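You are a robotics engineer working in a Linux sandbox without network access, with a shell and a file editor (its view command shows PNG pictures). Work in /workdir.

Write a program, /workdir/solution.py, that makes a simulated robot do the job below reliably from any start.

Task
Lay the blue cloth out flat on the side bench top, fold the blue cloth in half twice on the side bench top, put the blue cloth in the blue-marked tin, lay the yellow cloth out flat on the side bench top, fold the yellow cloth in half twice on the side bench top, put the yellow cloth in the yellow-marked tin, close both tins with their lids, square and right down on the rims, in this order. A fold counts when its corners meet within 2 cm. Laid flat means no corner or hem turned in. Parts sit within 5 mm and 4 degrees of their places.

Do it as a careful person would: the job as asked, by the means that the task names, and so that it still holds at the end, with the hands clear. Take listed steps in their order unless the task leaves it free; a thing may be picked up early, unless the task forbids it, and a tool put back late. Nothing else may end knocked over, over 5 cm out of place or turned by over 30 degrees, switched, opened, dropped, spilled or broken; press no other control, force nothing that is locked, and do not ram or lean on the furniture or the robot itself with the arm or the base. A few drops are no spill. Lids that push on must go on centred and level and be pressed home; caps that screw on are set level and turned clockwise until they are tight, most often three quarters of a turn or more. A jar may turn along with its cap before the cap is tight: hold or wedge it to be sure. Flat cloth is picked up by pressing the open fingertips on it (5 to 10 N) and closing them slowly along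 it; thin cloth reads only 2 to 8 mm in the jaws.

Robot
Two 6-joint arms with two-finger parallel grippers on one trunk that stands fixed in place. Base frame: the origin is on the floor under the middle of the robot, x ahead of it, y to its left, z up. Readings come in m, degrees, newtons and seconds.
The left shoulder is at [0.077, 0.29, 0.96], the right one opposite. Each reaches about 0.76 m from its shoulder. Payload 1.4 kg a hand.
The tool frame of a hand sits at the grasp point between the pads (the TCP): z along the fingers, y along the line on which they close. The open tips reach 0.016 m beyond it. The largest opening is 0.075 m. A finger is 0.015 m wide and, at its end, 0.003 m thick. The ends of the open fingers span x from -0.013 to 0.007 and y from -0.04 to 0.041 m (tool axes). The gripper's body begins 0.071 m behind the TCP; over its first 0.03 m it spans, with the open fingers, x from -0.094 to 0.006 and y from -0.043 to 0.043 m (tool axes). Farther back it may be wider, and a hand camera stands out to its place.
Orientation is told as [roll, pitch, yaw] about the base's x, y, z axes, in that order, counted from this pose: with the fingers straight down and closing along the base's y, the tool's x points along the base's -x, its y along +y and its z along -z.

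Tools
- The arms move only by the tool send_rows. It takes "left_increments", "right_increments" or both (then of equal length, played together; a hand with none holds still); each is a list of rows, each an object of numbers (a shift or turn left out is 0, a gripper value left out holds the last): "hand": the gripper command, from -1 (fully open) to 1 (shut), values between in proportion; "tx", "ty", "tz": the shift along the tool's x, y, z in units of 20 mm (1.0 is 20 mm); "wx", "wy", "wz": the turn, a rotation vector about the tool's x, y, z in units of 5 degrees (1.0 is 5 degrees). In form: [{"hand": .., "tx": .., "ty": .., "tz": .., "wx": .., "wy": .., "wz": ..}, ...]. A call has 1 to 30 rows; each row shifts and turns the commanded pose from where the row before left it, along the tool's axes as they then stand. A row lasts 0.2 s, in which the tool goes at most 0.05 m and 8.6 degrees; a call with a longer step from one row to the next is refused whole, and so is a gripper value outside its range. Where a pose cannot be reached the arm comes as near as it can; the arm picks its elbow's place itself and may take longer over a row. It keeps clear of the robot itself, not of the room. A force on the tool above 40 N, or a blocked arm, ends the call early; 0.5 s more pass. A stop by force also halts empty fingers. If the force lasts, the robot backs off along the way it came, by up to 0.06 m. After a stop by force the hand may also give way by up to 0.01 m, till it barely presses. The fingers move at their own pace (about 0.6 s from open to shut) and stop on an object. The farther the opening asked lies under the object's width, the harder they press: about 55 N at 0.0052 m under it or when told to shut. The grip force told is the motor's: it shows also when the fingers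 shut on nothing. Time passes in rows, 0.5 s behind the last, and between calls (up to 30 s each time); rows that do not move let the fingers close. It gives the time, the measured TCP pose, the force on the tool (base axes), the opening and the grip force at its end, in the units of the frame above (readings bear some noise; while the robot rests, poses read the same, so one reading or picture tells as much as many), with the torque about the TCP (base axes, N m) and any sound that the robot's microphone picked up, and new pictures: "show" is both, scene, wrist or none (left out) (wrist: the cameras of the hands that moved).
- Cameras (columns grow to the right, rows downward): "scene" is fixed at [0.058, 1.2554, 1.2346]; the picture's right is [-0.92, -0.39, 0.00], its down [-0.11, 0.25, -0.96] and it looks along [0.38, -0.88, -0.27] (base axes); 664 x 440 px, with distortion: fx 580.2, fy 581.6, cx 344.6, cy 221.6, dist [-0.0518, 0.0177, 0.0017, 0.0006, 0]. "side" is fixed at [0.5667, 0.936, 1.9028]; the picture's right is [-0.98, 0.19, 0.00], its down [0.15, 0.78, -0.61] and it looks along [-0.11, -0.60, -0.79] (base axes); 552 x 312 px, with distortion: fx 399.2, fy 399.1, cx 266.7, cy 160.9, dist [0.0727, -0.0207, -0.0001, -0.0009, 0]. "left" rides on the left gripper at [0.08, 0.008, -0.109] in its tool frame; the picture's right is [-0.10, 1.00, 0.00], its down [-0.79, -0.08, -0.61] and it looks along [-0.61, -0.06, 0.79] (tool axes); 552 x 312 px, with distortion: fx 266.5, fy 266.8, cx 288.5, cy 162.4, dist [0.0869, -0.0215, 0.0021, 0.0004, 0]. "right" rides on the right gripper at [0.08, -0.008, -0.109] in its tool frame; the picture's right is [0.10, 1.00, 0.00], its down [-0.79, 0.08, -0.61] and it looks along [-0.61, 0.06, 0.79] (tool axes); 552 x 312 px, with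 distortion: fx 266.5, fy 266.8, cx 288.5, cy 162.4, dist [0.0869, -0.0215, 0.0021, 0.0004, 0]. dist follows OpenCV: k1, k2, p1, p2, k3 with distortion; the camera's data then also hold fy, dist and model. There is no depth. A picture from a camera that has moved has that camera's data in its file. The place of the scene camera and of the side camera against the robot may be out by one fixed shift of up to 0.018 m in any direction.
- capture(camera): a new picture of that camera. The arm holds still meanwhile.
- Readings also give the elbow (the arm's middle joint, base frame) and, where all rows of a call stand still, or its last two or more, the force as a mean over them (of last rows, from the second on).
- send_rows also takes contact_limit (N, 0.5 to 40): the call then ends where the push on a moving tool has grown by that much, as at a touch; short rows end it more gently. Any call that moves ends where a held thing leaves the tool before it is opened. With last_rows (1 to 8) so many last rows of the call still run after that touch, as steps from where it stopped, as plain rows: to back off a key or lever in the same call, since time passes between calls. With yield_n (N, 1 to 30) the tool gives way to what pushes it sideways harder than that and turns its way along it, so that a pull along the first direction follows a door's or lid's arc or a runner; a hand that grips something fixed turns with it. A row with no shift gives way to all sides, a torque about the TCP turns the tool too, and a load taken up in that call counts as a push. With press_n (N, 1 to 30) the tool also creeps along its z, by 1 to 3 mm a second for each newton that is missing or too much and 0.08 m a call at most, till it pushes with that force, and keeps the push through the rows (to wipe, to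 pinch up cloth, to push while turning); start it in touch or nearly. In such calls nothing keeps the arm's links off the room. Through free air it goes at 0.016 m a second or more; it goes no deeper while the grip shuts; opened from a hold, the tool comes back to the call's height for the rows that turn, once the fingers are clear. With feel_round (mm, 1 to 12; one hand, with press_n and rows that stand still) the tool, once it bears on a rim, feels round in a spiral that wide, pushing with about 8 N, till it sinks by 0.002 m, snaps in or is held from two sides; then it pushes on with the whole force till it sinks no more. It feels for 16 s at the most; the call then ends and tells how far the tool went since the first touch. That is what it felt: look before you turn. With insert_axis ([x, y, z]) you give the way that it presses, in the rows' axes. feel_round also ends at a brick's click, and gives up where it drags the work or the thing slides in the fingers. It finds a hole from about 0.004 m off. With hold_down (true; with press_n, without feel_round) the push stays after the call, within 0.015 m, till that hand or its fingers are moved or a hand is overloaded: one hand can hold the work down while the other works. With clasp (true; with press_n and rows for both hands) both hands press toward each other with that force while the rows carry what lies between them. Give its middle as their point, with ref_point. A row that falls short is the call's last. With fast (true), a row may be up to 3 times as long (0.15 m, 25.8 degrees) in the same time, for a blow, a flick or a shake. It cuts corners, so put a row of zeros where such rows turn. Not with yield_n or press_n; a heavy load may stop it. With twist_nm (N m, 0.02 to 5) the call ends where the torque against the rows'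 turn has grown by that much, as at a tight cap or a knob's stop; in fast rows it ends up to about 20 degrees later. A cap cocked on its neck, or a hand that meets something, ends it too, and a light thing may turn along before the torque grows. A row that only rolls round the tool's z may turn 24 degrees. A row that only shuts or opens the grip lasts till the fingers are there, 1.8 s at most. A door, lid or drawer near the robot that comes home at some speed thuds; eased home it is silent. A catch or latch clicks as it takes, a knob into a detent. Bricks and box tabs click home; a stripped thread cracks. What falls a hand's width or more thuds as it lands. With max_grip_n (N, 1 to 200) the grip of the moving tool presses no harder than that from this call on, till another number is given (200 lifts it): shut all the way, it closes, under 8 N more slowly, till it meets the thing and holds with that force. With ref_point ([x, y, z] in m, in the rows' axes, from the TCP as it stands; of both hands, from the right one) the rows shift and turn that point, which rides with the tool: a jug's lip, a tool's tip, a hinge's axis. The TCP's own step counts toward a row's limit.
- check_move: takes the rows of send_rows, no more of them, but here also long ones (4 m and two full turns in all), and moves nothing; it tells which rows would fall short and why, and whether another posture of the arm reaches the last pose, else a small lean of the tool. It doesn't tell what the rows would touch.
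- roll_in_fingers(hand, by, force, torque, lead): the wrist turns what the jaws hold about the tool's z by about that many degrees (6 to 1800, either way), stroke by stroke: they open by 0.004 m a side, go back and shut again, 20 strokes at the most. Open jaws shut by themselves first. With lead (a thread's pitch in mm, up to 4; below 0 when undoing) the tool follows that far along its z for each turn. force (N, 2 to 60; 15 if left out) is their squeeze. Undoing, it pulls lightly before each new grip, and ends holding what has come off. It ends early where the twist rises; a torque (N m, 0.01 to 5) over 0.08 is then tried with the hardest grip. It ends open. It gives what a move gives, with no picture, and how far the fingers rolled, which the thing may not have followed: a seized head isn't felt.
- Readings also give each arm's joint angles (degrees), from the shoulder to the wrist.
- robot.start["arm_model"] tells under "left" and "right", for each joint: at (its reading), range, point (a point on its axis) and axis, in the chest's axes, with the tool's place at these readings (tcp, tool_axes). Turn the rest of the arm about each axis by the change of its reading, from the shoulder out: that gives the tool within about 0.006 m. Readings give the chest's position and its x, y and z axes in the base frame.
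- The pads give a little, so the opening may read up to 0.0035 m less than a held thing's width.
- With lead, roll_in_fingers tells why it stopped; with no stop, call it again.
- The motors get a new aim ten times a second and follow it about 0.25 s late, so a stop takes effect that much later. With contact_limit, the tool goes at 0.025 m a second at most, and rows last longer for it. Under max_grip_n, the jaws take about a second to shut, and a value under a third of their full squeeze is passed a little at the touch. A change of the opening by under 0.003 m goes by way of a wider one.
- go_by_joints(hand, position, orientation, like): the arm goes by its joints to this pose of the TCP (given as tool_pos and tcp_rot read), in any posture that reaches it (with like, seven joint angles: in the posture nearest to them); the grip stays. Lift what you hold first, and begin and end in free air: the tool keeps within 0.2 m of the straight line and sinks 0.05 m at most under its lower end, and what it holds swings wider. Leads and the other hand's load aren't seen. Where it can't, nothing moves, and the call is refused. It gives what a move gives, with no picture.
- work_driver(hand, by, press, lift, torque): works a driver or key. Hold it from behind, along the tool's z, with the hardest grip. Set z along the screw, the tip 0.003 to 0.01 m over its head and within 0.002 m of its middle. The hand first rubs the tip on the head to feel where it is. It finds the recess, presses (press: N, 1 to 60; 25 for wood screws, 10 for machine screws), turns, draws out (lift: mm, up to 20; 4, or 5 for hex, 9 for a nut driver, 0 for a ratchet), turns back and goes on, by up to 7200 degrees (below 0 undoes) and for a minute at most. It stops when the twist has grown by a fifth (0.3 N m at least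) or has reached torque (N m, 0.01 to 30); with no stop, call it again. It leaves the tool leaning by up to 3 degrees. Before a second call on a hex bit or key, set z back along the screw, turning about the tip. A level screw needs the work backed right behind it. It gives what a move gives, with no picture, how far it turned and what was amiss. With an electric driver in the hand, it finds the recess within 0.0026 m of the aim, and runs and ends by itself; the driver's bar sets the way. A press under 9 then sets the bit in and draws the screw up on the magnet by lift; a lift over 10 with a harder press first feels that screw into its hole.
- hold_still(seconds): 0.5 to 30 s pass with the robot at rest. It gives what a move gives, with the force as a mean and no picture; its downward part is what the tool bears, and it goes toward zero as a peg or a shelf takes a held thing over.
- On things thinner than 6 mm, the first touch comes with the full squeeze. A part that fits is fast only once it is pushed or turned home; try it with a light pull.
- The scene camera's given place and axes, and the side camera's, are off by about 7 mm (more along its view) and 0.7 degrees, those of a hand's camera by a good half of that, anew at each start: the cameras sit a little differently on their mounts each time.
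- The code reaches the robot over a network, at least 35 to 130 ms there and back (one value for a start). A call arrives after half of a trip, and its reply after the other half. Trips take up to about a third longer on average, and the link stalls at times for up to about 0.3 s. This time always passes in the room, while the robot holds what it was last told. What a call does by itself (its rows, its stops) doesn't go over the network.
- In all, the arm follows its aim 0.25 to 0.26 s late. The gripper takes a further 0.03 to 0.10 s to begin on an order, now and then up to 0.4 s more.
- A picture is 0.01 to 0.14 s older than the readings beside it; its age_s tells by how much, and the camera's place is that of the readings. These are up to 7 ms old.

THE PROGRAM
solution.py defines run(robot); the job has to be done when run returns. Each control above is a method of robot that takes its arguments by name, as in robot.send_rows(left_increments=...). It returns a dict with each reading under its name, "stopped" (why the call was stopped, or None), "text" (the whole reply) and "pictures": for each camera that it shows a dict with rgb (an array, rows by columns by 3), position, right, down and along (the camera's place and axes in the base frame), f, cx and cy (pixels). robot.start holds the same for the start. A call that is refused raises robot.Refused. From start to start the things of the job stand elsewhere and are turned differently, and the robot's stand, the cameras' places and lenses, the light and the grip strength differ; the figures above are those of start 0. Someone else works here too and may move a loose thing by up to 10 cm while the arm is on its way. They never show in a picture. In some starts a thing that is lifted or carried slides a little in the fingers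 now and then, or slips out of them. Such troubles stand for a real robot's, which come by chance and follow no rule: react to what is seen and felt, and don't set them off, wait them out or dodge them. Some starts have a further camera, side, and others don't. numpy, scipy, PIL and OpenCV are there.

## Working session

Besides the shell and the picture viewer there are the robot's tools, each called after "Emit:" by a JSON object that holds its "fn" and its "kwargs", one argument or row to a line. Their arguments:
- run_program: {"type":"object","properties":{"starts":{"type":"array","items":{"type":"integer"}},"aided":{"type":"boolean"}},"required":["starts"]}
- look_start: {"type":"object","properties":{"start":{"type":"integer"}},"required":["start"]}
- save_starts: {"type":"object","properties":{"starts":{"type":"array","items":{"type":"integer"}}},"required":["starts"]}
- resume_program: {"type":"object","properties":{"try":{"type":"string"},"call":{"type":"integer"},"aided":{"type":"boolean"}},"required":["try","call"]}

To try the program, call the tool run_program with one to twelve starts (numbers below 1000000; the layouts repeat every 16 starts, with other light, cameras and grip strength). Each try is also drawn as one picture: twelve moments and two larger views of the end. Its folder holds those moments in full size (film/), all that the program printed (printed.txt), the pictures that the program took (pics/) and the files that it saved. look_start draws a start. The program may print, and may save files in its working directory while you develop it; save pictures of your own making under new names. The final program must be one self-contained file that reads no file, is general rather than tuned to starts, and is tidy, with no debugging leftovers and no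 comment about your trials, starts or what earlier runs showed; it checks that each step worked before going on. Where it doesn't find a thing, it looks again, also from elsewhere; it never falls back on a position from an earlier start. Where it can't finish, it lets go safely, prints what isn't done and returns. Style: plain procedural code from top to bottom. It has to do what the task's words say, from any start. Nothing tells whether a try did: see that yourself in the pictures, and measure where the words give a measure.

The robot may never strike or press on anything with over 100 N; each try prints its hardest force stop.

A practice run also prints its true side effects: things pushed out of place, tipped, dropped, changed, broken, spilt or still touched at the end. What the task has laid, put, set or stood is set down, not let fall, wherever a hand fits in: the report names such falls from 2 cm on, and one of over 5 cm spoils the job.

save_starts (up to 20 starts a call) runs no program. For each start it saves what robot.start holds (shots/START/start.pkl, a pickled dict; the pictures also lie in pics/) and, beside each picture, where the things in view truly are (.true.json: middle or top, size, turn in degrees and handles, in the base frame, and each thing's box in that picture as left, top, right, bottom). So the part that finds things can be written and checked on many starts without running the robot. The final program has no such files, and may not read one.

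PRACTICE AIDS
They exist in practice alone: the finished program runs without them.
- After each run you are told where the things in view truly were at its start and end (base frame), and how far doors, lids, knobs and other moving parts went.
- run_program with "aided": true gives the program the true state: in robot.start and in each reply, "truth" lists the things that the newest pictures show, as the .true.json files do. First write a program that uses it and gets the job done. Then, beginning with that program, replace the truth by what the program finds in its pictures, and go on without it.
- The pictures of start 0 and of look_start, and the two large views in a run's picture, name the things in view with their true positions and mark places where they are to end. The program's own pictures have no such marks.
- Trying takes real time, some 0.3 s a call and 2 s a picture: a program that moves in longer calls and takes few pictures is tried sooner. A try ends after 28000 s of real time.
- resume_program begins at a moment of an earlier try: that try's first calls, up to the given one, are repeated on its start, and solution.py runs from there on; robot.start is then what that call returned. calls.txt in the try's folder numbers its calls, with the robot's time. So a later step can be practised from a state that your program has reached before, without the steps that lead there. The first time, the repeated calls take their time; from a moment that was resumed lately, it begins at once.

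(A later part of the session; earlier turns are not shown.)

```bash
cd /workdir; cat dev/p2_vision.py
```

```text
# ---------------------------------------------------------------- cameras

def mount(hand):
    """A hand camera's nominal place and axes (right, down, along) in its tool frame."""
    s = SIDE[hand]
    axes = np.array([[-0.0975 * s, -0.7871, -0.609], [0.9952, -0.0771 * s, -0.0597 * s], [0.0, -0.612, 0.7909]])
    return np.array([0.0801, 0.0079 * s, -0.1094]), Rotation.from_matrix(axes).as_matrix()


def lens_pose(hand, pose):
    """The calibrated camera's place and axes when the tool is at pose."""
    place, axes = mount(hand)
    return pose[0] + pose[1] @ (place + ARMS[hand]["lens_shift"]), pose[1] @ turn(ARMS[hand]["lens_turn"]) @ axes


def place_view(view):
    view["tool"] = true_pose(view["hand"], view["joints"], view["going"])
    view["place"], view["axes"] = lens_pose(view["hand"], view["tool"])


def look(hand):
    """A new picture of a hand's camera, with its calibrated pose."""
    view = dict(STATE["robot"].capture(camera=hand)["pictures"][hand])
    place, axes = mount(hand)
    rotation = Rotation.from_matrix(np.array([view["right"], view["down"], view["along"]]).T @ axes.T).as_matrix()
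    view.update(hand=hand, going=ARMS[hand]["going"], gap=STATE["reply"][hand + "_finger_gap"],
                joints=solve(hand, (view["position"] - rotation @ place, rotation)),
                fy=view.get("fy", view["f"]), dist=np.array(view.get("dist", np.zeros(5)), float))
    place_view(view)
    return view


def project(view, points):
    """Pixels (column, row) of points in the base frame."""
    local = (np.asarray(points) - view["place"]) @ view["axes"]
    depth = np.maximum(local[..., 2], 1e-3)
    x, y = local[..., 0] / depth, local[..., 1] / depth
    k1, k2, p1, p2, k3 = view["dist"]
    r = np.minimum(x * x + y * y, 2.5)
    gain = 1 + r * (k1 + r * (k2 + r * k3))
    cross = np.clip(x * y, -2, 2)
    return np.stack([view["f"] * (x * gain + 2 * p1 * cross + p2 * (r + 2 * np.minimum(x * x, 2.5))) + view["cx"],
                     view["fy"] * (y * gain + p1 * (r + 2 * np.minimum(y * y, 2.5)) + 2 * p2 * cross) + view["cy"]], -1)


def rays(view, pixels):
    """Directions of pixels in the camera's own axes."""
    matrix = np.array([[view["f"], 0, view["cx"]], [0, view["fy"], view["cy"]], [0, 0, 1]])
    flat = cv2.undistortPoints(np.asarray(pixels, float).reshape(-1, 1, 2), matrix, view["dist"]).reshape(-1, 2)
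    return np.c_[flat, np.ones(len(flat))]


def on_level(view, pixels, height=0.0):
    """x and y at which the pixels' rays meet the level at this height over the bench."""
    ways = rays(view, pixels) @ view["axes"].T
    reach = (STATE["bench_z"] + height - view["place"][2]) / np.minimum(ways[:, 2], -0.05)
    return view["place"][:2] + ways[:, :2] * reach[:, None]


def sample(view, image, points):
    """The image's values at an array of points (rows, columns, 3); zero outside the picture."""
    pixels = np.clip(project(view, points), -1e4, 1e4).astype(np.float32)
    return cv2.remap(image.astype(np.float32, copy=False), pixels[..., 0], pixels[..., 1], cv2.INTER_LINEAR)


def grid(middle, half, step, height=0.0):
    """Points of a level square, x down the rows and y along the columns."""
    ticks = np.arange(-half, half, step)
    return np.stack(np.broadcast_arrays(middle[0] + ticks[:, None], middle[1] + ticks, STATE["bench_z"] + height), -1)


def box(size):
    return np.ones((size, size), np.uint8)


def closed(mask, size):
    return cv2.morphologyEx(mask.astype(np.uint8), cv2.MORPH_CLOSE, box(size)) > 0


def opened(mask, size):
    return cv2.morphologyEx(mask.astype(np.uint8), cv2.MORPH_OPEN, box(size)) > 0


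def shrunk(mask, size):
    return cv2.erode(mask.astype(np.uint8), box(size)) > 0


def grown(mask, size):
    return cv2.dilate(mask.astype(np.uint8), box(size)) > 0


def blobs(mask, smallest):
    """Masks of the connected patches of at least that many pixels, the largest first."""
    count, labels, stats, _ = cv2.connectedComponentsWithStats(mask.astype(np.uint8))
    order = sorted(range(1, count), key=lambda k: -stats[k, cv2.CC_STAT_AREA])
    return [labels == k for k in order if stats[k, cv2.CC_STAT_AREA] >= smallest]


def tint(view, name):
    """Mask of the blue, yellow or wood-coloured pixels, by colour ratios."""
    red, green, blue = np.moveaxis(np.log(cv2.GaussianBlur(view["rgb"].astype(np.float32), (0, 0), 0.8) + 4), 2, 0)
    if name == "blue":
        return blue - red > 0.45
    if name == "yellow":
        return (green - blue > 0.85) & (red - green < 0.5)
    return (red - blue > 0.3) & (green - blue < 0.7) & (red - green > 0.1)


def viewing_pose(hand, target, reach, rotation, row=-0.33):
    """The pose with this rotation whose camera sees the target from reach away, over the fingertips."""
    place, axes = lens_pose(hand, (np.zeros(3), rotation))
    return target - reach * unit(axes @ [0, row, 1]) - place, rotation


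# ---------------------------------------------------------------- calibration

TIPS = np.array([[0.005, -0.0395, 0.014], [0.005, 0.0395, 0.014]])  # of the open fingers, tool frame
PATCH, PATCH_STEP = 10, 0.0015
DOUBT = np.r_[np.array([1, 1, 1, 2, 2, 3]) * DEG, [0.006] * 3, [0.005] * 3, [0.4 * DEG] * 3]


def find_lettering(view, colour):
    """The pixel in the middle of the black word on a tin's label, or None."""
    points = grid(on_level(view, [view["cx"], view["cy"] / 2])[0], 0.45, 0.002)
    bright = sample(view, view["rgb"].max(2), points)
    label = shrunk(closed(sample(view, tint(view, colour), points) > 0.5, 17), 3)
    ink = (bright < 0.65 * cv2.morphologyEx(bright, cv2.MORPH_CLOSE, box(9))) & label
    for word in blobs(closed(ink, 7), 200):
        (column, row), sides, _ = cv2.minAreaRect(cv2.findNonZero(word.astype(np.uint8)))
        short, long = np.sort(sides) * 0.002
        if 0.058 < long < 0.088 and 0.02 < short < 0.04 and label[grown(word, 7)].mean() > 0.97:
            return project(view, points[0, 0] + [row * 0.002, column * 0.002, 0])
    return None


def find_fingertips(hand, views):
    """Note the mask of the open fingers, which stay dark in all views; return the rays of their tips."""
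    lightest = np.percentile([view["rgb"][..., 0] / view["rgb"][..., 0].mean() for view in views], 75, axis=0)
    lightest = cv2.GaussianBlur(lightest.astype(np.float32), (0, 0), 0.7)
    view, tips, mask = views[0], [], np.zeros(lightest.shape, bool)
    for tip in TIPS:
        column, row = project(view, view["tool"][0] + view["tool"][1] @ tip).astype(int)
        near = lightest[row - 40:row + 60, column - 45:column + 45]
        level = (np.percentile(near, 4) + np.percentile(near, 70)) / 2
        rows, columns = np.nonzero(blobs(near < level, 1)[0])
        top = rows < rows.min() + 3
        tips.append([column - 45 + columns[top].mean(), row - 40 + rows[top].mean() - 1.5])
        mask |= lightest < level
    ARMS[hand]["fingers"] = np.any([part for part in blobs(mask, 500) if part[-1].any()], axis=0)
    ARMS[hand]["lens"] = {key: view[key] for key in ("f", "fy", "cx", "cy", "dist")}
    return rays(view, tips)


def match_patches(views, middle, search):
    """Sightings (view, mark, ray, weight) of patches of wood grain and of the labels, and the marks' heights."""
    points = grid(middle, 0.4, PATCH_STEP)
    maps, usable, on_label = [], [], 0
    for view in views:
        grey = sample(view, cv2.GaussianBlur(np.log(view["rgb"].mean(2) + 5), (0, 0), 0.7), points)
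        maps.append(grey - cv2.GaussianBlur(grey, (0, 0), 3))
        wood = shrunk(closed(sample(view, tint(view, "wood"), points) > 0.5, 7), 2 * PATCH + 9)
        label = shrunk(closed(sample(view, tint(view, "blue") | tint(view, "yellow"), points) > 0.5, 21), 2 * PATCH + 3)
        off_tins = np.min([np.abs(points[..., :2] - tin).max(2) for tin in STATE["tins"].values()], axis=0)
        on_label = off_tins < 0.05
        steep = np.linalg.norm(points - view["place"], axis=2) < 2 * (view["place"][2] - STATE["bench_z"])
        usable.append(steep & ((wood & (off_tins > 0.135)) | (label & on_label)))
    maps, usable = np.array(maps), np.array(usable)
    mean = ((maps * usable).sum(0) / np.maximum(usable.sum(0), 3)).astype(np.float32)
    edge = PATCH + search + 1
    shared = np.pad((usable.sum(0) >= 3)[edge:-edge, edge:-edge], edge).astype(np.uint8)
    marks = cv2.goodFeaturesToTrack(np.clip(mean, -0.08, 0.08), 160, 0.001, 16, mask=shared, blockSize=7)
    sightings, heights = [], []
    for column, row in [] if marks is None else marks[:, 0].astype(int):
        seen = np.nonzero(usable[:, row, column])[0]
        ranges = np.array([np.linalg.norm(views[k]["place"] - points[row, column]) for k in seen])
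        areas = maps[seen, row - edge + 1:row + edge, column - edge + 1:column + edge]
        pattern = np.average(areas[:, search:-search, search:-search], 0, ranges ** -6).astype(np.float32)
        for k, area, reach in zip(seen, areas, ranges):
            score = cv2.matchTemplate(area, pattern, cv2.TM_CCOEFF_NORMED)
            _, best, _, (j, i) = cv2.minMaxLoc(score)
            if best < 0.6 or min(i, j) == 0 or max(i, j) == 2 * search:
                continue
            n = score[i - 1:i + 2, j - 1:j + 2].astype(float)
            mixed = (n[0, 2] + n[2, 0] - n[0, 0] - n[2, 2]) / 4
            peak = np.array([[2 * best - n[0, 1] - n[2, 1], mixed], [mixed, 2 * best - n[1, 0] - n[1, 2]]])
            weak, strong = np.linalg.eigvalsh(peak)
            if weak > 1e-3:
                off = np.linalg.solve(peak, [n[2, 1] - n[0, 1], n[1, 2] - n[1, 0]]) / 2 + [i - search, j - search]
                pixel = project(views[k], points[row, column] + np.r_[off * PATCH_STEP, 0])
                sightings.append((k, len(heights), rays(views[k], pixel)[0], peak / strong / max(reach, 0.25) / 0.004))
        heights.append(0.003 * on_label[row, column])
    return sightings, heights


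def adjust(views, tips, sightings, heights):
    """Fit both arms' errors and the bench's height so that all views agree; return the typical misfit."""
    which, mark, ray, weight = (np.array(column) for column in zip(*sightings))
    heights, squared = np.array(heights), weight @ weight
    drop = np.array([view["place"][2] - STATE["bench_z"] for view in views])[which]
    names = ("offset", "shift", "lens_shift", "lens_turn")

    def misfit(values):
        STATE["bench_z"] = values[-1] / 100
        out = [values[:-1]]
        for hand, errors in zip(HANDS, values[:-1].reshape(2, -1) * DOUBT):
            ARMS[hand].update(zip(names, np.split(errors, [6, 9, 12])))
            place, axes = lens_pose(hand, (np.zeros(3), np.eye(3)))
            local = (TIPS - place) @ axes
            out.append((local / local[:, 2:] - tips[hand])[:, :2].ravel() / 0.0015)
        for view in views:
            place_view(view)
        place = np.array([view["place"] for view in views])[which]
        way = np.einsum("nij,nj->ni", np.array([view["axes"] for view in views])[which], ray)
        fall = place[:, 2] - STATE["bench_z"] - heights[mark]
        spot = place[:, :2] - way[:, :2] * (fall / way[:, 2])[:, None]
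        total, pull = np.tile(np.eye(2) * 1e-6, (len(heights), 1, 1)), np.zeros((len(heights), 2))
        np.add.at(total, mark, squared)
        np.add.at(pull, mark, np.einsum("nij,nj->ni", squared, spot))
        agreed = np.linalg.solve(total, pull[..., None])[..., 0]
        off = (np.einsum("nij,nj->ni", weight, spot - agreed[mark]) * (drop / fall)[:, None]).ravel()
        return np.concatenate(out + [off / (1 + (off / 0.7) ** 2) ** 0.25])

    first = np.concatenate([np.concatenate([ARMS[hand][name] for name in names]) / DOUBT for hand in HANDS])
    best = least_squares(misfit, np.r_[first, STATE["bench_z"] * 100], max_nfev=15).x
    return np.median(np.linalg.norm(misfit(best)[-2 * len(which):].reshape(-1, 2), axis=1))


def calibration_poses(hand, targets, count, rng):
    """Poses that see the targets with joints as different as can be, in an order that is short to travel."""
    poses = []
    for _ in range(6000):
        target = above(targets[rng.integers(len(targets))] + rng.uniform(-0.04, 0.04, 2), 0)
        rotation = attitude(rng.uniform(-np.pi, np.pi), rng.uniform(0, 45 * DEG), rng.uniform(-np.pi, np.pi))
        pose = viewing_pose(hand, target, rng.uniform(0.24, 0.42), rotation)
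        if 0.1 < pose[0][2] - STATE["bench_z"] and unit(target - lens_pose(hand, pose)[0])[2] < -0.6 \
                and leeway(hand, pose) > 5 * DEG and clearance({hand: pose}) > 0.06:
            centres, radii = balls(hand, pose)
            if (centres[:, 0] + radii).max() < targets[:, 0].max() + 0.2 \
                    and (centres[:, 2] - radii).min() > STATE["bench_z"] + 0.08:
                poses.append(pose)
        if len(poses) == 120:
            break
    joints = np.array([solve(hand, pose) for pose in poses]) * [1.5, 1.5, 1, 1, 2, 0.6]
    chosen = [0]
    while len(chosen) < count:
        chosen.append(int(np.linalg.norm(joints[:, None] - joints[chosen], axis=2).min(1).argmax()))
    return [poses[k] for k in sorted(chosen, key=lambda k: joints[k, 5])]


def note_labels(views):
    """Put each tin where the views saw its label's word; return those sightings."""
    sightings = []
    for mark, colour in enumerate(COLOURS):
        spots = []
        for k, view in enumerate(views):
            pixel = find_lettering(view, colour)
            if pixel is not None:
                spots.append(on_level(view, pixel)[0])
                sightings.append((k, mark, rays(view, pixel)[0], np.eye(2) / 0.002))
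        if spots:
            STATE["tins"][colour] = np.median(spots, axis=0)
    return sightings


def calibrate():
    """Look at the bench from many postures and work out the errors of joints and cameras."""
    rng = np.random.default_rng(0)
    views = []
    for yaw, out in ((0, 0.24), (-35, 0.24), (-15, 0.32), (-55, 0.3), (30, 0.26)):
        travel({hand: within_reach(hand, (ARMS[hand]["base"] + np.r_[toward(SIDE[hand] * yaw * DEG / 2) * out, 0.02],
                                          attitude(SIDE[hand] * yaw * DEG))) for hand in HANDS}, rest=2)
        views += [look(hand) for hand in HANDS]
        note_labels(views[-2:])
        if len(STATE["tins"]) == 2 and len(views) >= 4:
            break
    if len(STATE["tins"]) < 2:
        return False
    for _ in range(3):
        tins = np.mean(list(STATE["tins"].values()), axis=0)
        for hand in HANDS:
            park([OTHER[hand]])
            targets = tins + ([[0, 0.06], [-0.03, 0.2], [0, 0.32]] if hand == "left" else [[0, 0], [0.05, 0.05], [-0.03, 0.2]])
            for pose in calibration_poses(hand, targets, 13, rng):
                travel({hand: pose}, rest=3)
                views.append(look(hand))
        tips = {hand: find_fingertips(hand, [view for view in views if view["hand"] == hand]) for hand in HANDS}
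        if fit_views(views, tips):
            STATE["survey"] = views
            return True
        views = []
    return False


def fit_views(views, tips):
    """Calibrate roughly on the labels, then finely on the wood grain."""
    for _ in range(2):
        sightings = note_labels(views)
        if len(sightings) < 10:
            return False
        adjust(views, tips, sightings, [0.003, 0.003])
    for search in (6, 4, 3):
        note_labels(views)
        sightings, heights = match_patches(views, np.mean(list(STATE["tins"].values()), axis=0) + [0, 0.2], search)
        if len(sightings) < 100:
            return False
        misfit = adjust(views, tips, sightings, heights)
    note_labels(views)
    print(f"calibrated on {len(sightings)} sightings, misfit {misfit:.2f}, bench top at {STATE['bench_z']:.3f}")
    return misfit < 0.8
```

```bash
cd /workdir; cat dev/p3_cloth.py
```

```text
# ---------------------------------------------------------------- seeing cloth

CLOTH = 0.235  # side of a cloth
TIN, TIN_HEIGHT = 0.168, 0.04
MAP_STEP = 0.001
SEAM = {"blue": 0.04, "yellow": 0.025}  # least contrast of the seam along a hem


def cloth_pixels(view, colour):
    """Mask of the pixels that are more than half cloth of this colour."""
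    red, green, blue = np.moveaxis(np.log(cv2.GaussianBlur(view["rgb"].astype(np.float32), (0, 0), 0.8) + 4), 2, 0)
    half = blue - red > 0.03 if colour == "blue" else green - blue > 0.66
    return half & grown(opened(tint(view, colour), 2), 3)


def cloth_and_ground(view, colour, inside_tin=False):
    """Masks of the pixels that show this cloth and of those that show what it lies on."""
    clear = ~grown(ARMS[view["hand"]]["fingers"], 7)
    own = cloth_pixels(view, colour)
    ground = grown(opened((tint(view, "wood") | tint(view, COLOURS[colour == "blue"])) & ~own, 2), 5) | inside_tin
    return own & clear, ground & ~own & clear


def in_tins(points, margin):
    """Mask of the points that lie over a tin or within the margin of one."""
    a, b = STATE["tins"].values()
    along = unit(b - a)
    off = points[..., :2] - (a + b) / 2
    return (np.abs(off @ along) < (distance(a, b) + TIN) / 2 + margin) & (np.abs(off @ [-along[1], along[0]]) < TIN / 2 + margin)


def find_bench(views):
    """Note the bench's nearest and farthest x."""
    points = grid(np.mean(list(STATE["tins"].values()), axis=0) + [0, 0.1], 0.45, 0.004)
    wood = sum(sample(view, tint(view, "wood"), points) for view in views)
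    seen = sum(sample(view, ~ARMS[view["hand"]]["fingers"], points) for view in views)
    top = blobs(opened((wood > 0.6 * seen) & (seen > 1.5), 3), 1)[0]
    rows = np.nonzero(top.sum(1) > 20)[0]
    STATE["near"], STATE["far"] = points[rows[0], 0, 0], points[rows[-1], 0, 0]


def cloth_shape(views, colour, middle, half=0.26, height=0.001, step=MAP_STEP, inside_tin=False):
    """The cloth's footprint as the views agree on it, or None."""
    points = grid(middle, half, step, height)
    cloth, bare = np.sum([[sample(view, mask, points) for mask in cloth_and_ground(view, colour, inside_tin)] for view in views], axis=0)
    share = cloth / np.maximum(cloth + bare, 0.9)
    mask = cv2.GaussianBlur(share, (0, 0), 0.8) > 1 - 0.5 / np.sqrt(np.maximum(cloth + bare, 1))
    parts = blobs(closed(mask, 3) & (in_tins(points, 0.0) == inside_tin), 0.0008 / step ** 2)
    if not parts:
        return None
    contour = max(cv2.findContours(parts[0].astype(np.uint8), cv2.RETR_EXTERNAL, cv2.CHAIN_APPROX_NONE)[0], key=len)[:, 0]
    ring = ndimage.gaussian_filter1d(points[contour[:, 1], contour[:, 0], :2], 1.0, axis=0, mode="wrap")
    ring = np.vstack([ring, ring[:1]])
    length = np.r_[0, np.cumsum(np.linalg.norm(np.diff(ring, axis=0), axis=1))]
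    outline = np.stack([np.interp(np.arange(0, length[-1], 0.001), length, ring[:, k]) for k in (0, 1)], -1)
    filled = ndimage.binary_fill_holes(parts[0])
    return dict(outline=outline, points=points[..., :2], mask=filled, area=filled.sum() * step ** 2,
                middle=points[filled][:, :2].mean(0), bare=bare)


def cross(a, b):
    return a[..., 0] * b[..., 1] - a[..., 1] * b[..., 0]


def fit_line(points):
    """A point on the best line, its direction from the first point to the last, and the scatter about it."""
    middle = points.mean(0)
    way = np.linalg.svd(points - middle, full_matrices=False)[2][0]
    return middle, way * np.sign(way @ (points[-1] - points[0])), cross(points - middle, way).std()


def meeting(a, b):
    """Where two lines (point, direction) meet."""
    return a[0] + a[1] * cross(b[0] - a[0], b[1]) / (cross(a[1], b[1]) or 1e-9)


def along_ring(values, width, axis=0):
    return ndimage.gaussian_filter1d(np.asarray(values, float), width, axis=axis, mode="wrap")


def stitch_brightness(view, colour):
    """A picture in which the pale thread stands out from the cloth."""
    return np.log(view["rgb"] @ ([0.6, 0.4, 0.0] if colour == "blue" else [0.0, 0.3, 0.7]) + 5)


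def stitching(view, colour, outline):
    """For each point of the outline, the contrast of a hem's seam just inside it, and how well the view shows that."""
    tangent = np.roll(outline, -4, 0) - np.roll(outline, 4, 0)
    inward = np.c_[-tangent[:, 1], tangent[:, 0], np.zeros(len(outline))] / np.linalg.norm(tangent, axis=1)[:, None]
    points = np.c_[outline, np.full(len(outline), STATE["bench_z"] + 0.001)]
    depths = np.arange(-0.008, 0.008, 0.0005)[:, None, None]
    cloth = cloth_pixels(view, colour)
    edge = along_ring(0.008 - sample(view, cloth, points + depths * inward).sum(0) * 0.0005, 2)
    across = points + (depths + 0.006 + edge[:, None]) * inward
    shown = sample(view, ~grown(ARMS[view["hand"]]["fingers"], 5), across).min(0) * (np.abs(edge) < 0.007)
    profile = along_ring(sample(view, stitch_brightness(view, colour), across), 4, axis=1)
    ridge = (profile[11:19] - np.maximum(profile[6:14], profile[16:24])).max(0)
    way = view["place"] - points
    return ridge, ndimage.minimum_filter1d(shown, 13, mode="wrap") * way[:, 2] * 0.25 ** 3 / (way * way).sum(1) ** 2


def read_hems(shape, views, colour):
    """Mark the points of the outline that are hem and not fold."""
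    ridge, weight = np.array([stitching(view, colour, shape["outline"]) for view in views]).transpose(1, 0, 2)
    shape["shown"] = weight.sum(0)
    shape["seam"] = (np.clip(ridge / SEAM[colour], -1, 3) * weight).sum(0) / (shape["shown"] + 0.01)
    shape["hem"] = shape["seam"] > 0.8


def find_vertices(shape):
    """Indices of the outline's kinks, and the angle by which it turns left at each of its points."""
    outline = shape["outline"]
    ahead, behind = np.roll(outline, -12, 0) - outline, outline - np.roll(outline, 12, 0)
    bend = along_ring(np.arctan2(cross(behind, ahead), (ahead * behind).sum(1)), 1)
    size = np.abs(bend)
    return np.nonzero((size > 35 * DEG) & (size == ndimage.maximum_filter1d(size, 17, mode="wrap")))[0], bend


def find_corners(shape):
    """Indices of the cloth's own corners on the outline: two hems meet there at about a right angle."""
    vertices, bend = find_vertices(shape)
    return [k for k in vertices if 60 * DEG < bend[k] < 112 * DEG
            and all(shape["hem"].take(k + way * np.arange(8, 20), mode="wrap").mean() > 0.5 for way in (1, -1))]


def find_hems(shape):
    """Stretches (first index, last index) of the outline that run along one hem."""
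    count = len(shape["outline"])
    hem = ndimage.grey_closing(shape["hem"].astype(np.uint8), 19, mode="wrap") > 0
    hem[find_vertices(shape)[0]] = False
    breaks = np.nonzero(~hem)[0]
    return [(first, last) for first, last in zip(breaks, np.roll(breaks, -1)) if (last - first) % count > 30]


def plan_views(hand, targets, count, sharp):
    """Poses from which the hand's camera sees the targets steeply and from different sides; sharp asks for near ones."""
    rng = STATE["chance"]
    middle = (targets.min(0) + targets.max(0)) / 2
    points = np.c_[targets, np.full(len(targets), STATE["bench_z"])]
    out = heading(middle - ARMS[hand]["base"][:2])
    clear = np.pad(~grown(ARMS[hand]["fingers"], 25)[12:-12, 12:-12], 12).astype(np.float32)
    options = []
    for _ in range(2500):
        aim = above(middle + rng.uniform(0, 0.7) * (targets[rng.integers(len(targets))] - middle), 0)
        upright = aim, attitude(out + rng.uniform(-100, 100) * DEG, rng.uniform(-36, 10) * DEG)
        rotation = leant(upright, max(rng.uniform(-20, 45), 0) * DEG, out)[1]
        pose = viewing_pose(hand, aim, rng.uniform(0.21, 0.45), rotation, rng.uniform(-0.36, -0.2))
        if pose[0][2] < STATE["bench_z"] + CLEAR + 0.005 or leeway(hand, pose) < 2.5 * DEG:
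            continue
        view = dict(ARMS[hand]["lens"])
        view["place"], view["axes"] = lens_pose(hand, pose)
        reach = np.linalg.norm(view["place"] - points, axis=1)
        steep = (view["place"][2] - aim[2]) / reach
        options.append((pose, view["place"], sample(view, clear, points[None])[0] * steep * (0.21 / reach) ** (1.5 if sharp else 0.3)))
        if len(options) == 250:
            break
    poses, places, wanted = [], [], np.ones(len(targets))
    for _ in range(count if options else 0):
        pose, place, seen = max(options, key=lambda o: (o[2] @ wanted) * (0.1 + min([0.12] + [distance(o[1], p) for p in places])))
        poses.append(pose)
        places.append(place)
        wanted *= np.exp(-2.5 * seen)
    poses.sort(key=lambda pose: solve(hand, pose)[5])
    return poses if ARMS[hand]["joints"][5] < 0 else poses[::-1]


def views_of(hand, targets, count, sharp=False):
    return [look(hand) for pose in plan_views(hand, targets, count, sharp) if travel({hand: pose}, gaps={hand: OPEN}, rest=2)]


def around(middle, radius):
    return np.array([middle[:2] + radius * toward(angle) for angle in np.arange(0, 360, 20) * DEG])


def survey_cloth(colour, height=0.001):
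    """Look at the cloth until all of its outline has been seen from close by."""
    targets, views, shape = STATE["cloths"][colour], [], None
    for count in (2, 3, 2, 2):
        views += views_of("left", targets, count, shape is not None)
        middle, rough = (targets.mean(0), True) if shape is None else (shape["middle"], False)
        shape = cloth_shape(views, colour, middle, height=height) if views else None
        if shape is None:
            search_bench()
            targets = STATE["cloths"][colour]
            continue
        read_hems(shape, views, colour)
        STATE["cloths"][colour] = targets = shape["outline"][::20]
        if not rough:
            targets = shape["outline"][shape["shown"] < 0.05][::8]
            if len(targets) < 8:
                break
    return shape


def find_cloths(views):
    """Note roughly where the cloths lie."""
    middle = np.mean(list(STATE["tins"].values()), axis=0)
    for colour in COLOURS:
        shape = cloth_shape(views, colour, middle + [0, 0.35], 0.5, 0.01, 0.004)
        if shape is not None:
            STATE["cloths"][colour] = shape["outline"][::25]


def search_bench():
    """Sweep the left hand's camera along the bench for the cloths."""
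    x = (STATE["near"] + STATE["far"]) / 2
    y = max(tin[1] for tin in STATE["tins"].values())
    find_cloths([view for spot in ([x - 0.1, y + 0.3], [x - 0.1, y + 0.52], [x + 0.08, y + 0.5])
                 for view in views_of("left", around(np.array(spot), 0.15), 1)])
```

```bash
cd /workdir; cat dev/p4_hold.py
```

```text
# ---------------------------------------------------------------- pinching cloth

PINCH_GAP = 0.034
PINCH_PUSH = 6.0  # friction adds about 3 N


def clear_of_tins(pose):
    centres, radii = ball_centres(pose), HAND_BALLS[:, 3]
    low = centres[:, 2] - radii < STATE["bench_z"] + TIN_HEIGHT + 0.005
    return not in_tins(centres[low], radii[low] + 0.005).any()


def has_room(hand, pose, allowance=0.0):
    return leeway(hand, pose) > -allowance * 10 and clearance({hand: pose}) > ARM_ROOM - allowance and clear_of_tins(pose)


def closing_pose(grip, part, height=0.0):
    """The pose when the jaws have shut by this part.

    Two fingers on the cloth close evenly and pinch up its top layer. In a scoop the inner finger
    stays and pins all layers, and the hand tilts to keep the outer one on the bench, under their hems.
    """
    outer, inner = grip["bite"]
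    if not grip["layers"]:
        return tip_pose((outer + inner) / 2, height, grip["rotation"])
    gap = distance(outer, inner) * (1 - part)
    tilt = min(np.arctan2(0.001 + 0.00065 * grip["layers"], gap) - 2.7 * DEG, 7 * DEG)
    pose = tip_pose(inner + (outer - inner) * (1 - part) / 2, height + np.sin(tilt) * gap / 2, grip["rotation"])
    return leant(pose, tilt, heading(inner - outer))


def find_bite(grip, mask):
    """The places (outer, inner) of the two fingertips nearest to the grip's target, or None."""
    points, target = grip["points"], grip["target"]
    across = toward(grip["yaw"] + np.pi / 2)
    if grip["layers"]:
        strip = (points[mask & (np.abs(cross(points - target, across)) < 0.008)] - target) @ across
        if len(strip) < 600:
            return None
        way = -np.sign(strip.mean())
        edge = target + way * across * np.percentile(way * strip, 99)
        return edge + way * across * 0.012, edge - way * across * (grip["gap"] - 0.003)
    depth = ndimage.distance_transform_edt(mask) * MAP_STEP
    rows, columns = np.round(across * grip["gap"] / 2 / MAP_STEP).astype(int)
    room = np.minimum(np.roll(depth, (rows, columns), (0, 1)), np.roll(depth, (-rows, -columns), (0, 1)))
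    spot = points.reshape(-1, 2)[np.where(room >= grip["margin"], np.linalg.norm(points - target, axis=2), 1).argmin()]
    if distance(spot, target) > 0.025 + grip["gap"] / 2:
        return None
    return sorted([spot + across * grip["gap"] / 2, spot - across * grip["gap"] / 2], key=lambda tip: distance(tip, target))


def make_grip(hand, shape, target, yaw, lean=0, **details):
    """A pinch with this yaw next to the target, or None; a scoop, if layers are given.

    It leans by as nearly this many degrees as the hand can. Its margin is from the cloth's edge to a fingertip.
    """
    row, column = np.round((target - shape["points"][0, 0]) / MAP_STEP).astype(int)
    near = np.s_[max(row - 90, 0):row + 90, max(column - 90, 0):column + 90]
    grip = dict(points=shape["points"][near], mask=shape["mask"][near], target=target, yaw=yaw,
                gap=PINCH_GAP, layers=0, margin=0.012, hover=0.018) | details
    grip["bite"] = find_bite(grip, grip["mask"])
    if grip["bite"] is None or in_tins(np.array(grip["bite"]), 0.022).any():
        return None
    for angle in sorted(range(-21, 43, 3), key=lambda angle: abs(angle - lean)):
        grip.update(rotation=attitude(yaw, angle * DEG), cost=abs(angle * DEG) + distance(grip["bite"][0], target) / 0.02)
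        poses = closing_pose(grip, 1), closing_pose(grip, 0, 0.04)
        if all(leeway(hand, pose) > DEG for pose in poses) and clear_of_tins(poses[0]):
            return grip
    return None


def find_grips(hand, shape, target):
    """All ways for the hand to pinch the cloth next to the target."""
    yaws = heading(target - ARMS[hand]["base"][:2]) + np.arange(-105, 106, 15) * DEG
    return [grip for yaw in yaws if (grip := make_grip(hand, shape, target, yaw))]


def holds(hand):
    return STATE["reply"][hand + "_finger_gap"] > 0.0004


def follow_edge(grip, own, bare):
    """Shift the grip's target and mask to where the cloth's edge shows now; tell whether it was found."""
    row, column = np.round((grip["target"] - grip["points"][0, 0]) / MAP_STEP).astype(int) + 60
    pattern = np.pad(grip["mask"] - 0.5, 60)[row - 25:row + 26, column - 25:column + 26]
    pattern = np.where(pattern > 0, 1 / max((pattern > 0).sum(), 1), -1 / max((pattern <= 0).sum(), 1)) / 2
    area = np.pad(own * 1.0 - bare, 60)[row - 60:row + 61, column - 60:column + 61]
    score = cv2.matchTemplate(area.astype(np.float32), pattern.astype(np.float32), cv2.TM_CCORR)
    shifts = np.indices(score.shape) - 35
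    shift = shifts.reshape(2, -1)[:, (score - 0.004 * np.hypot(*shifts)).argmax()]
    print("   follow", shift, "%.2f" % score.max())
    mask = ndimage.shift(grip["mask"], shift, order=0, mode="nearest")
    grip.update(target=grip["target"] + shift * MAP_STEP, mask=grown(mask, 15) & ~bare & (mask | own))
    return score.max() > 0.45


def approach(hand, colour, grip):
    """Look at the place from close by and bring the open fingertips just over it."""
    rotation, spot = grip["rotation"], np.mean(grip["bite"], axis=0)
    lookouts = [within_reach(hand, tip_pose(spot - back * toward(grip["yaw"]), 0.058, rotation)) for back in (0.03, 0.015, 0)]
    lookout = next((pose for pose in lookouts if has_room(hand, pose)), lookouts[-1])
    if not (travel({hand: within_reach(hand, tip_pose(spot, 0.08, rotation))}, gaps={hand: OPEN}) and move({hand: lookout}, rest=2)):
        return False
    view = look(hand)
    level = np.dstack([grip["points"], np.full(grip["mask"].shape, STATE["bench_z"] + 0.001)])
    found = follow_edge(grip, *(sample(view, mask, level) > 0.5 for mask in cloth_and_ground(view, colour)))
    bite = find_bite(grip, grip["mask"]) if found else None
    if bite is None or not all(has_room(hand, closing_pose(dict(grip, bite=bite), 0, height), 0.006) for height in (0, 0.04)):
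        print("the cloth isn't where it was seen")
        return False
    grip["bite"] = bite
    high, low = closing_pose(grip, 0, 0.05), closing_pose(grip, 0, grip["hover"])
    play({hand: straight(aimed(hand), high, 2) + straight(high, low, 3)}, gaps={hand: distance(*bite)}, rest=2)
    settle({hand: low}, 0.0015)
    return not cut_short()


def shut_on(grips):
    """Press the fingertips down and shut them slowly; return the hands that got nothing, open and lifted again."""
    parts = np.linspace(0, 1, 11).repeat(2)  # the jaws don't follow steps of under 3 mm
    push = PINCH_PUSH + 3 * any(grip["layers"] for grip in grips.values())
    paths = {hand: straight(aimed(hand), closing_pose(grip, 0), 5) + [closing_pose(grip, part) for part in parts]
             for hand, grip in grips.items()}
    gaps = {hand: distance(*grip["bite"]) * np.r_[np.ones(5), 1 - parts] for hand, grip in grips.items()}
    slants = {hand: 0.2 * unit(grip["bite"][1] - grip["bite"][0]) for hand, grip in grips.items() if grip["layers"]}
    done = play(paths, gaps, [0, 0, 0, 0, 0, push / 2, push], slants, rest=3, free=False)
    for _ in range(4):  # a ply that slides in the closing jaws ends the call
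        if done or "left the tool" not in cut_short():
            break
        k = max(5, min(np.abs(gaps[hand] - STATE["reply"][hand + "_finger_gap"]).argmin() for hand in grips))
        done = play({hand: paths[hand][k:] for hand in grips}, {hand: gaps[hand][k:] for hand in grips}, push, slants, rest=3, free=False)
    for hand in grips:
        DEV(hand, grips[hand])
    if done:
        move({hand: here(hand, 0.012) for hand in grips}, stride=0.005, rest=2)
    missed = [hand for hand in grips if not (done and holds(hand))]
    if missed:
        move({hand: closing_pose(grips[hand], 1, 0.012) for hand in missed}, gaps={hand: PINCH_GAP for hand in missed}, rest=2)
        rise(missed, 0.06, stride=0.02)
    return missed


def pinch(colour, grips):
    """Pinch the cloth with one hand or with both at once, trying again with a wider bite where it fails."""
    missed = list(grips)
    for _ in range(3):
        if not all(approach(hand, colour, grips[hand]) for hand in missed):
            return False
        missed = shut_on({hand: grips[hand] for hand in missed})
        if not missed:
            return all(holds(hand) for hand in grips)
        for hand in missed:
            grips[hand]["gap"] += 0.007
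    return False


def release(shifts, gap=PINCH_GAP, push=0.0):
    """Open the fingers while the hands shift, which smooths the pinched cloth out, and lift them."""
    play({hand: [aimed(hand)] * 2 + straight(aimed(hand), (aimed(hand)[0] + np.r_[shift, 0], aimed(hand)[1]), 10)
          for hand, shift in shifts.items()},
         gaps={hand: np.r_[0, np.linspace(0, gap, 10)] for hand in shifts}, push=[push / 2, push], rest=1, free=False)
    rise(shifts, 0.08, stride=0.02)


def carry(route, stride=0.025, **options):
    """Move the hands in step through a list of their poses; tell whether they still hold cloth."""
    paths = {hand: [] for hand in route[0]}
    last = {hand: aimed(hand) for hand in paths}
    for goals in map(apart, route):
        count = max(steps_between(last[hand], goals[hand], stride) for hand in paths)
        for poses in zip(*(straight(last[hand], goals[hand], count) for hand in paths)):
            for hand, pose in apart(dict(zip(paths, poses))).items():
                paths[hand].append(pose)
        last = goals
    return play(paths, free=False, **options) and all(holds(hand) for hand in paths)


def here(hand, height, shift=0.0):
    """The hand's present pose, with the fingertips at this height and shifted."""
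    return tip_pose(tip_of(aimed(hand))[:2] + shift, height, aimed(hand)[1])


def work_spot(colour, depth=CLOTH, wanted=0.02):
    """The middle of a place for cloth of this depth: near the robot, between the tins and the other cloth."""
    x = max(STATE["near"] + 0.04 + depth / 2, ARMS["left"]["base"][0] + 0.345)
    lowest = max(tin[1] for tin in STATE["tins"].values()) + TIN / 2 + CLOTH / 2 + 0.045
    y = max(wanted, lowest + 0.035)
    for other, outline in STATE["cloths"].items():
        beside = outline[np.abs(outline[:, 0] - x) < depth / 2 + 0.04]
        if other != colour and len(beside):
            y = min(y, beside[:, 1].min() - CLOTH / 2 - 0.04)
    return np.array([x, max(y, lowest)])


def set_down(colour):
    """Lower cloth that the hands may still hold on to the free part of the bench and let go."""
    shut = [hand for hand in HANDS if ARMS[hand]["gap"] == 0]
    if not shut:
        return
    tips = np.array([tip_of(measured(hand)) for hand in shut])
    if any(holds(hand) for hand in shut):
        if tips[:, 2].max() > STATE["bench_z"] + 0.1:
            shift = work_spot(colour) - tips[:, :2].mean(0)
            carry([{hand: here(hand, 0.22, shift) for hand in shut}])
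        carry([{hand: here(hand, 0.02) for hand in shut}])
    release({hand: np.zeros(2) for hand in shut})


# ---------------------------------------------------------------- holding an edge with both hands

def jaws(grip):
    """Where the fingertips meet."""
    return tip_of(closing_pose(grip, 1))[:2]


def tilted_away(hand, grips):
    """The pose in which a hand that holds its grip leaves room for the other one, or None."""
    grip, other = grips[hand], grips[OTHER[hand]]
    for lean, way in itertools.product(range(0, 57, 8), (heading(jaws(other) - jaws(grip)), -SIDE[hand] * np.pi / 2)):
        pose = within_reach(hand, leant(closing_pose(grip, 1, 0.006), lean * DEG, way))
        if leeway(hand, pose) > 0 and clear_of_tins(pose) and all(
                clearance({hand: pose, OTHER[hand]: tip_pose(jaws(other), height, other["rotation"])}) > ARM_ROOM + 0.004
                for height in (0, 0.04, 0.08)):
            return pose
    return None


def plan_hold(shape, edges):
    """The best grips on the two ends of one of the edges (cost, end, end, shortfall), or None.

    The edge is to be turned to run along y. Then the hands have the plan's rotations, and the edge
    faces along x (way +1) or against it (way -1). Jaws that close along the corners' diagonals leave the fewest waves.
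    """
    options, known = [], {}
    for cost, first, last, shortfall in edges:
        for ends, shift in (((first, last), shortfall / 2), ((last, first), -shortfall / 2)):
            twist = wrap(np.pi / 2 - heading(ends[0] - ends[1]))
            way = 1 if cross(ends[0] - ends[1], shape["middle"] - ends[1]) > 0 else -1
            if abs(twist) > 115 * DEG:
                continue
            keys = [(hand, *end) for hand, end in zip(HANDS, ends)]
            for key in set(keys) - set(known):
                known[key] = find_grips(key[0], shape, np.array(key[1:]))
            for pair in itertools.product(*(known[key] for key in keys)):
                wanted = np.array([grip["yaw"] + twist for grip in pair])
                yaws = np.clip(wanted, -55 * DEG, 55 * DEG)
                effort = (2 * abs(wanted - yaws) + 1.2 * abs(yaws - np.array([-45, 45]) * way * DEG)).sum()
                options.append(dict(cost=cost + (effort + sum(grip["cost"] for grip in pair) + abs(twist)) / 2,
                                    grips=dict(zip(HANDS, pair)), yaws=yaws, way=way, shift=shift))
    for plan in sorted(options, key=lambda plan: plan["cost"])[:300]:
        for first in HANDS:
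            if tilted_away(first, plan["grips"]):
                return dict(plan, first=first, line=toward(np.pi / 2), rotations=dict(zip(HANDS, map(attitude, plan["yaws"]))))
    return None


def pinch_both(colour, plan):
    """Pinch with both hands at once, or one after the other where they are too close for that."""
    grips, first = plan["grips"], plan["first"]
    if all(clearance({hand: closing_pose(grip, 0, 0.018 if hand == first else height) for hand, grip in grips.items()})
           > ARM_ROOM + 0.01 for height in (0.018, 0.08)):
        return pinch(colour, {hand: grips[hand] for hand in (first, OTHER[first])})
    return pinch(colour, {first: grips[first]}) and carry([{first: tilted_away(first, grips) or here(first, 0.006)}]) \
        and pinch(colour, {OTHER[first]: grips[OTHER[first]]})


def span():
    return distance(*(tip_of(measured(hand)) for hand in HANDS))


def edge_at(plan, middle, height):
    """Poses of the hands that hold the edge along the plan's line, with its middle there."""
    return {hand: tip_pose(middle + SIDE[hand] * plan["line"] * plan["width"] / 2, height, plan["rotations"][hand]) for hand in HANDS}


def hang(plan, middle, height):
    """Lift the pinched edge to this place, turn it to run along the plan's line and pull it taut."""
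    plan["width"] = span()
    first, last = {hand: here(hand, 0.05) for hand in HANDS}, edge_at(plan, middle + overhang(plan), height)
    route = [first]
    for k, poses in enumerate(zip(*(straight(first[hand], last[hand], 4) for hand in HANDS))):
        left, right = (tip_of(pose)[:2] for pose in poses)
        route.append({hand: tip_pose((left + right) / 2 + SIDE[hand] * unit(left - right) * plan["width"] / 2,
                                     max(height * (0.55, 0.8, 0.95, 1)[k], 0.13), pose[1]) for hand, pose in zip(HANDS, poses)})
    if not carry(route, rest=3):
        return False
    while plan["width"] < 1.3 * CLOTH and span() > plan["width"] - 0.01:
        plan["width"] += 0.013
        if not carry([edge_at(plan, middle + overhang(plan), height)], stride=0.004, rest=2):
            return False
    print("taut at %.3f of %.3f" % (span(), plan["width"]))
    plan["width"] = span() + 0.004
    return True


def overhang(plan):
    """The shift that keeps a long held edge away from the tins."""
    return np.array([0, max(plan["width"] - CLOTH, 0) / 2])


def slip_off(shifts):
    """Open the fingers just above the cloth, so that scooped hems unfold, and draw the hands outward and up."""
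    move({hand: here(hand, 0.014, shift * 0.3) for hand, shift in shifts.items()}, gaps={hand: 0.022 for hand in shifts},
         stride=0.004, rest=2, free=False)
    move({hand: within_reach(hand, here(hand, 0.035, shift * 0.7)) for hand, shift in shifts.items()}, stride=0.01, free=False)
    rise(shifts, 0.08)
```

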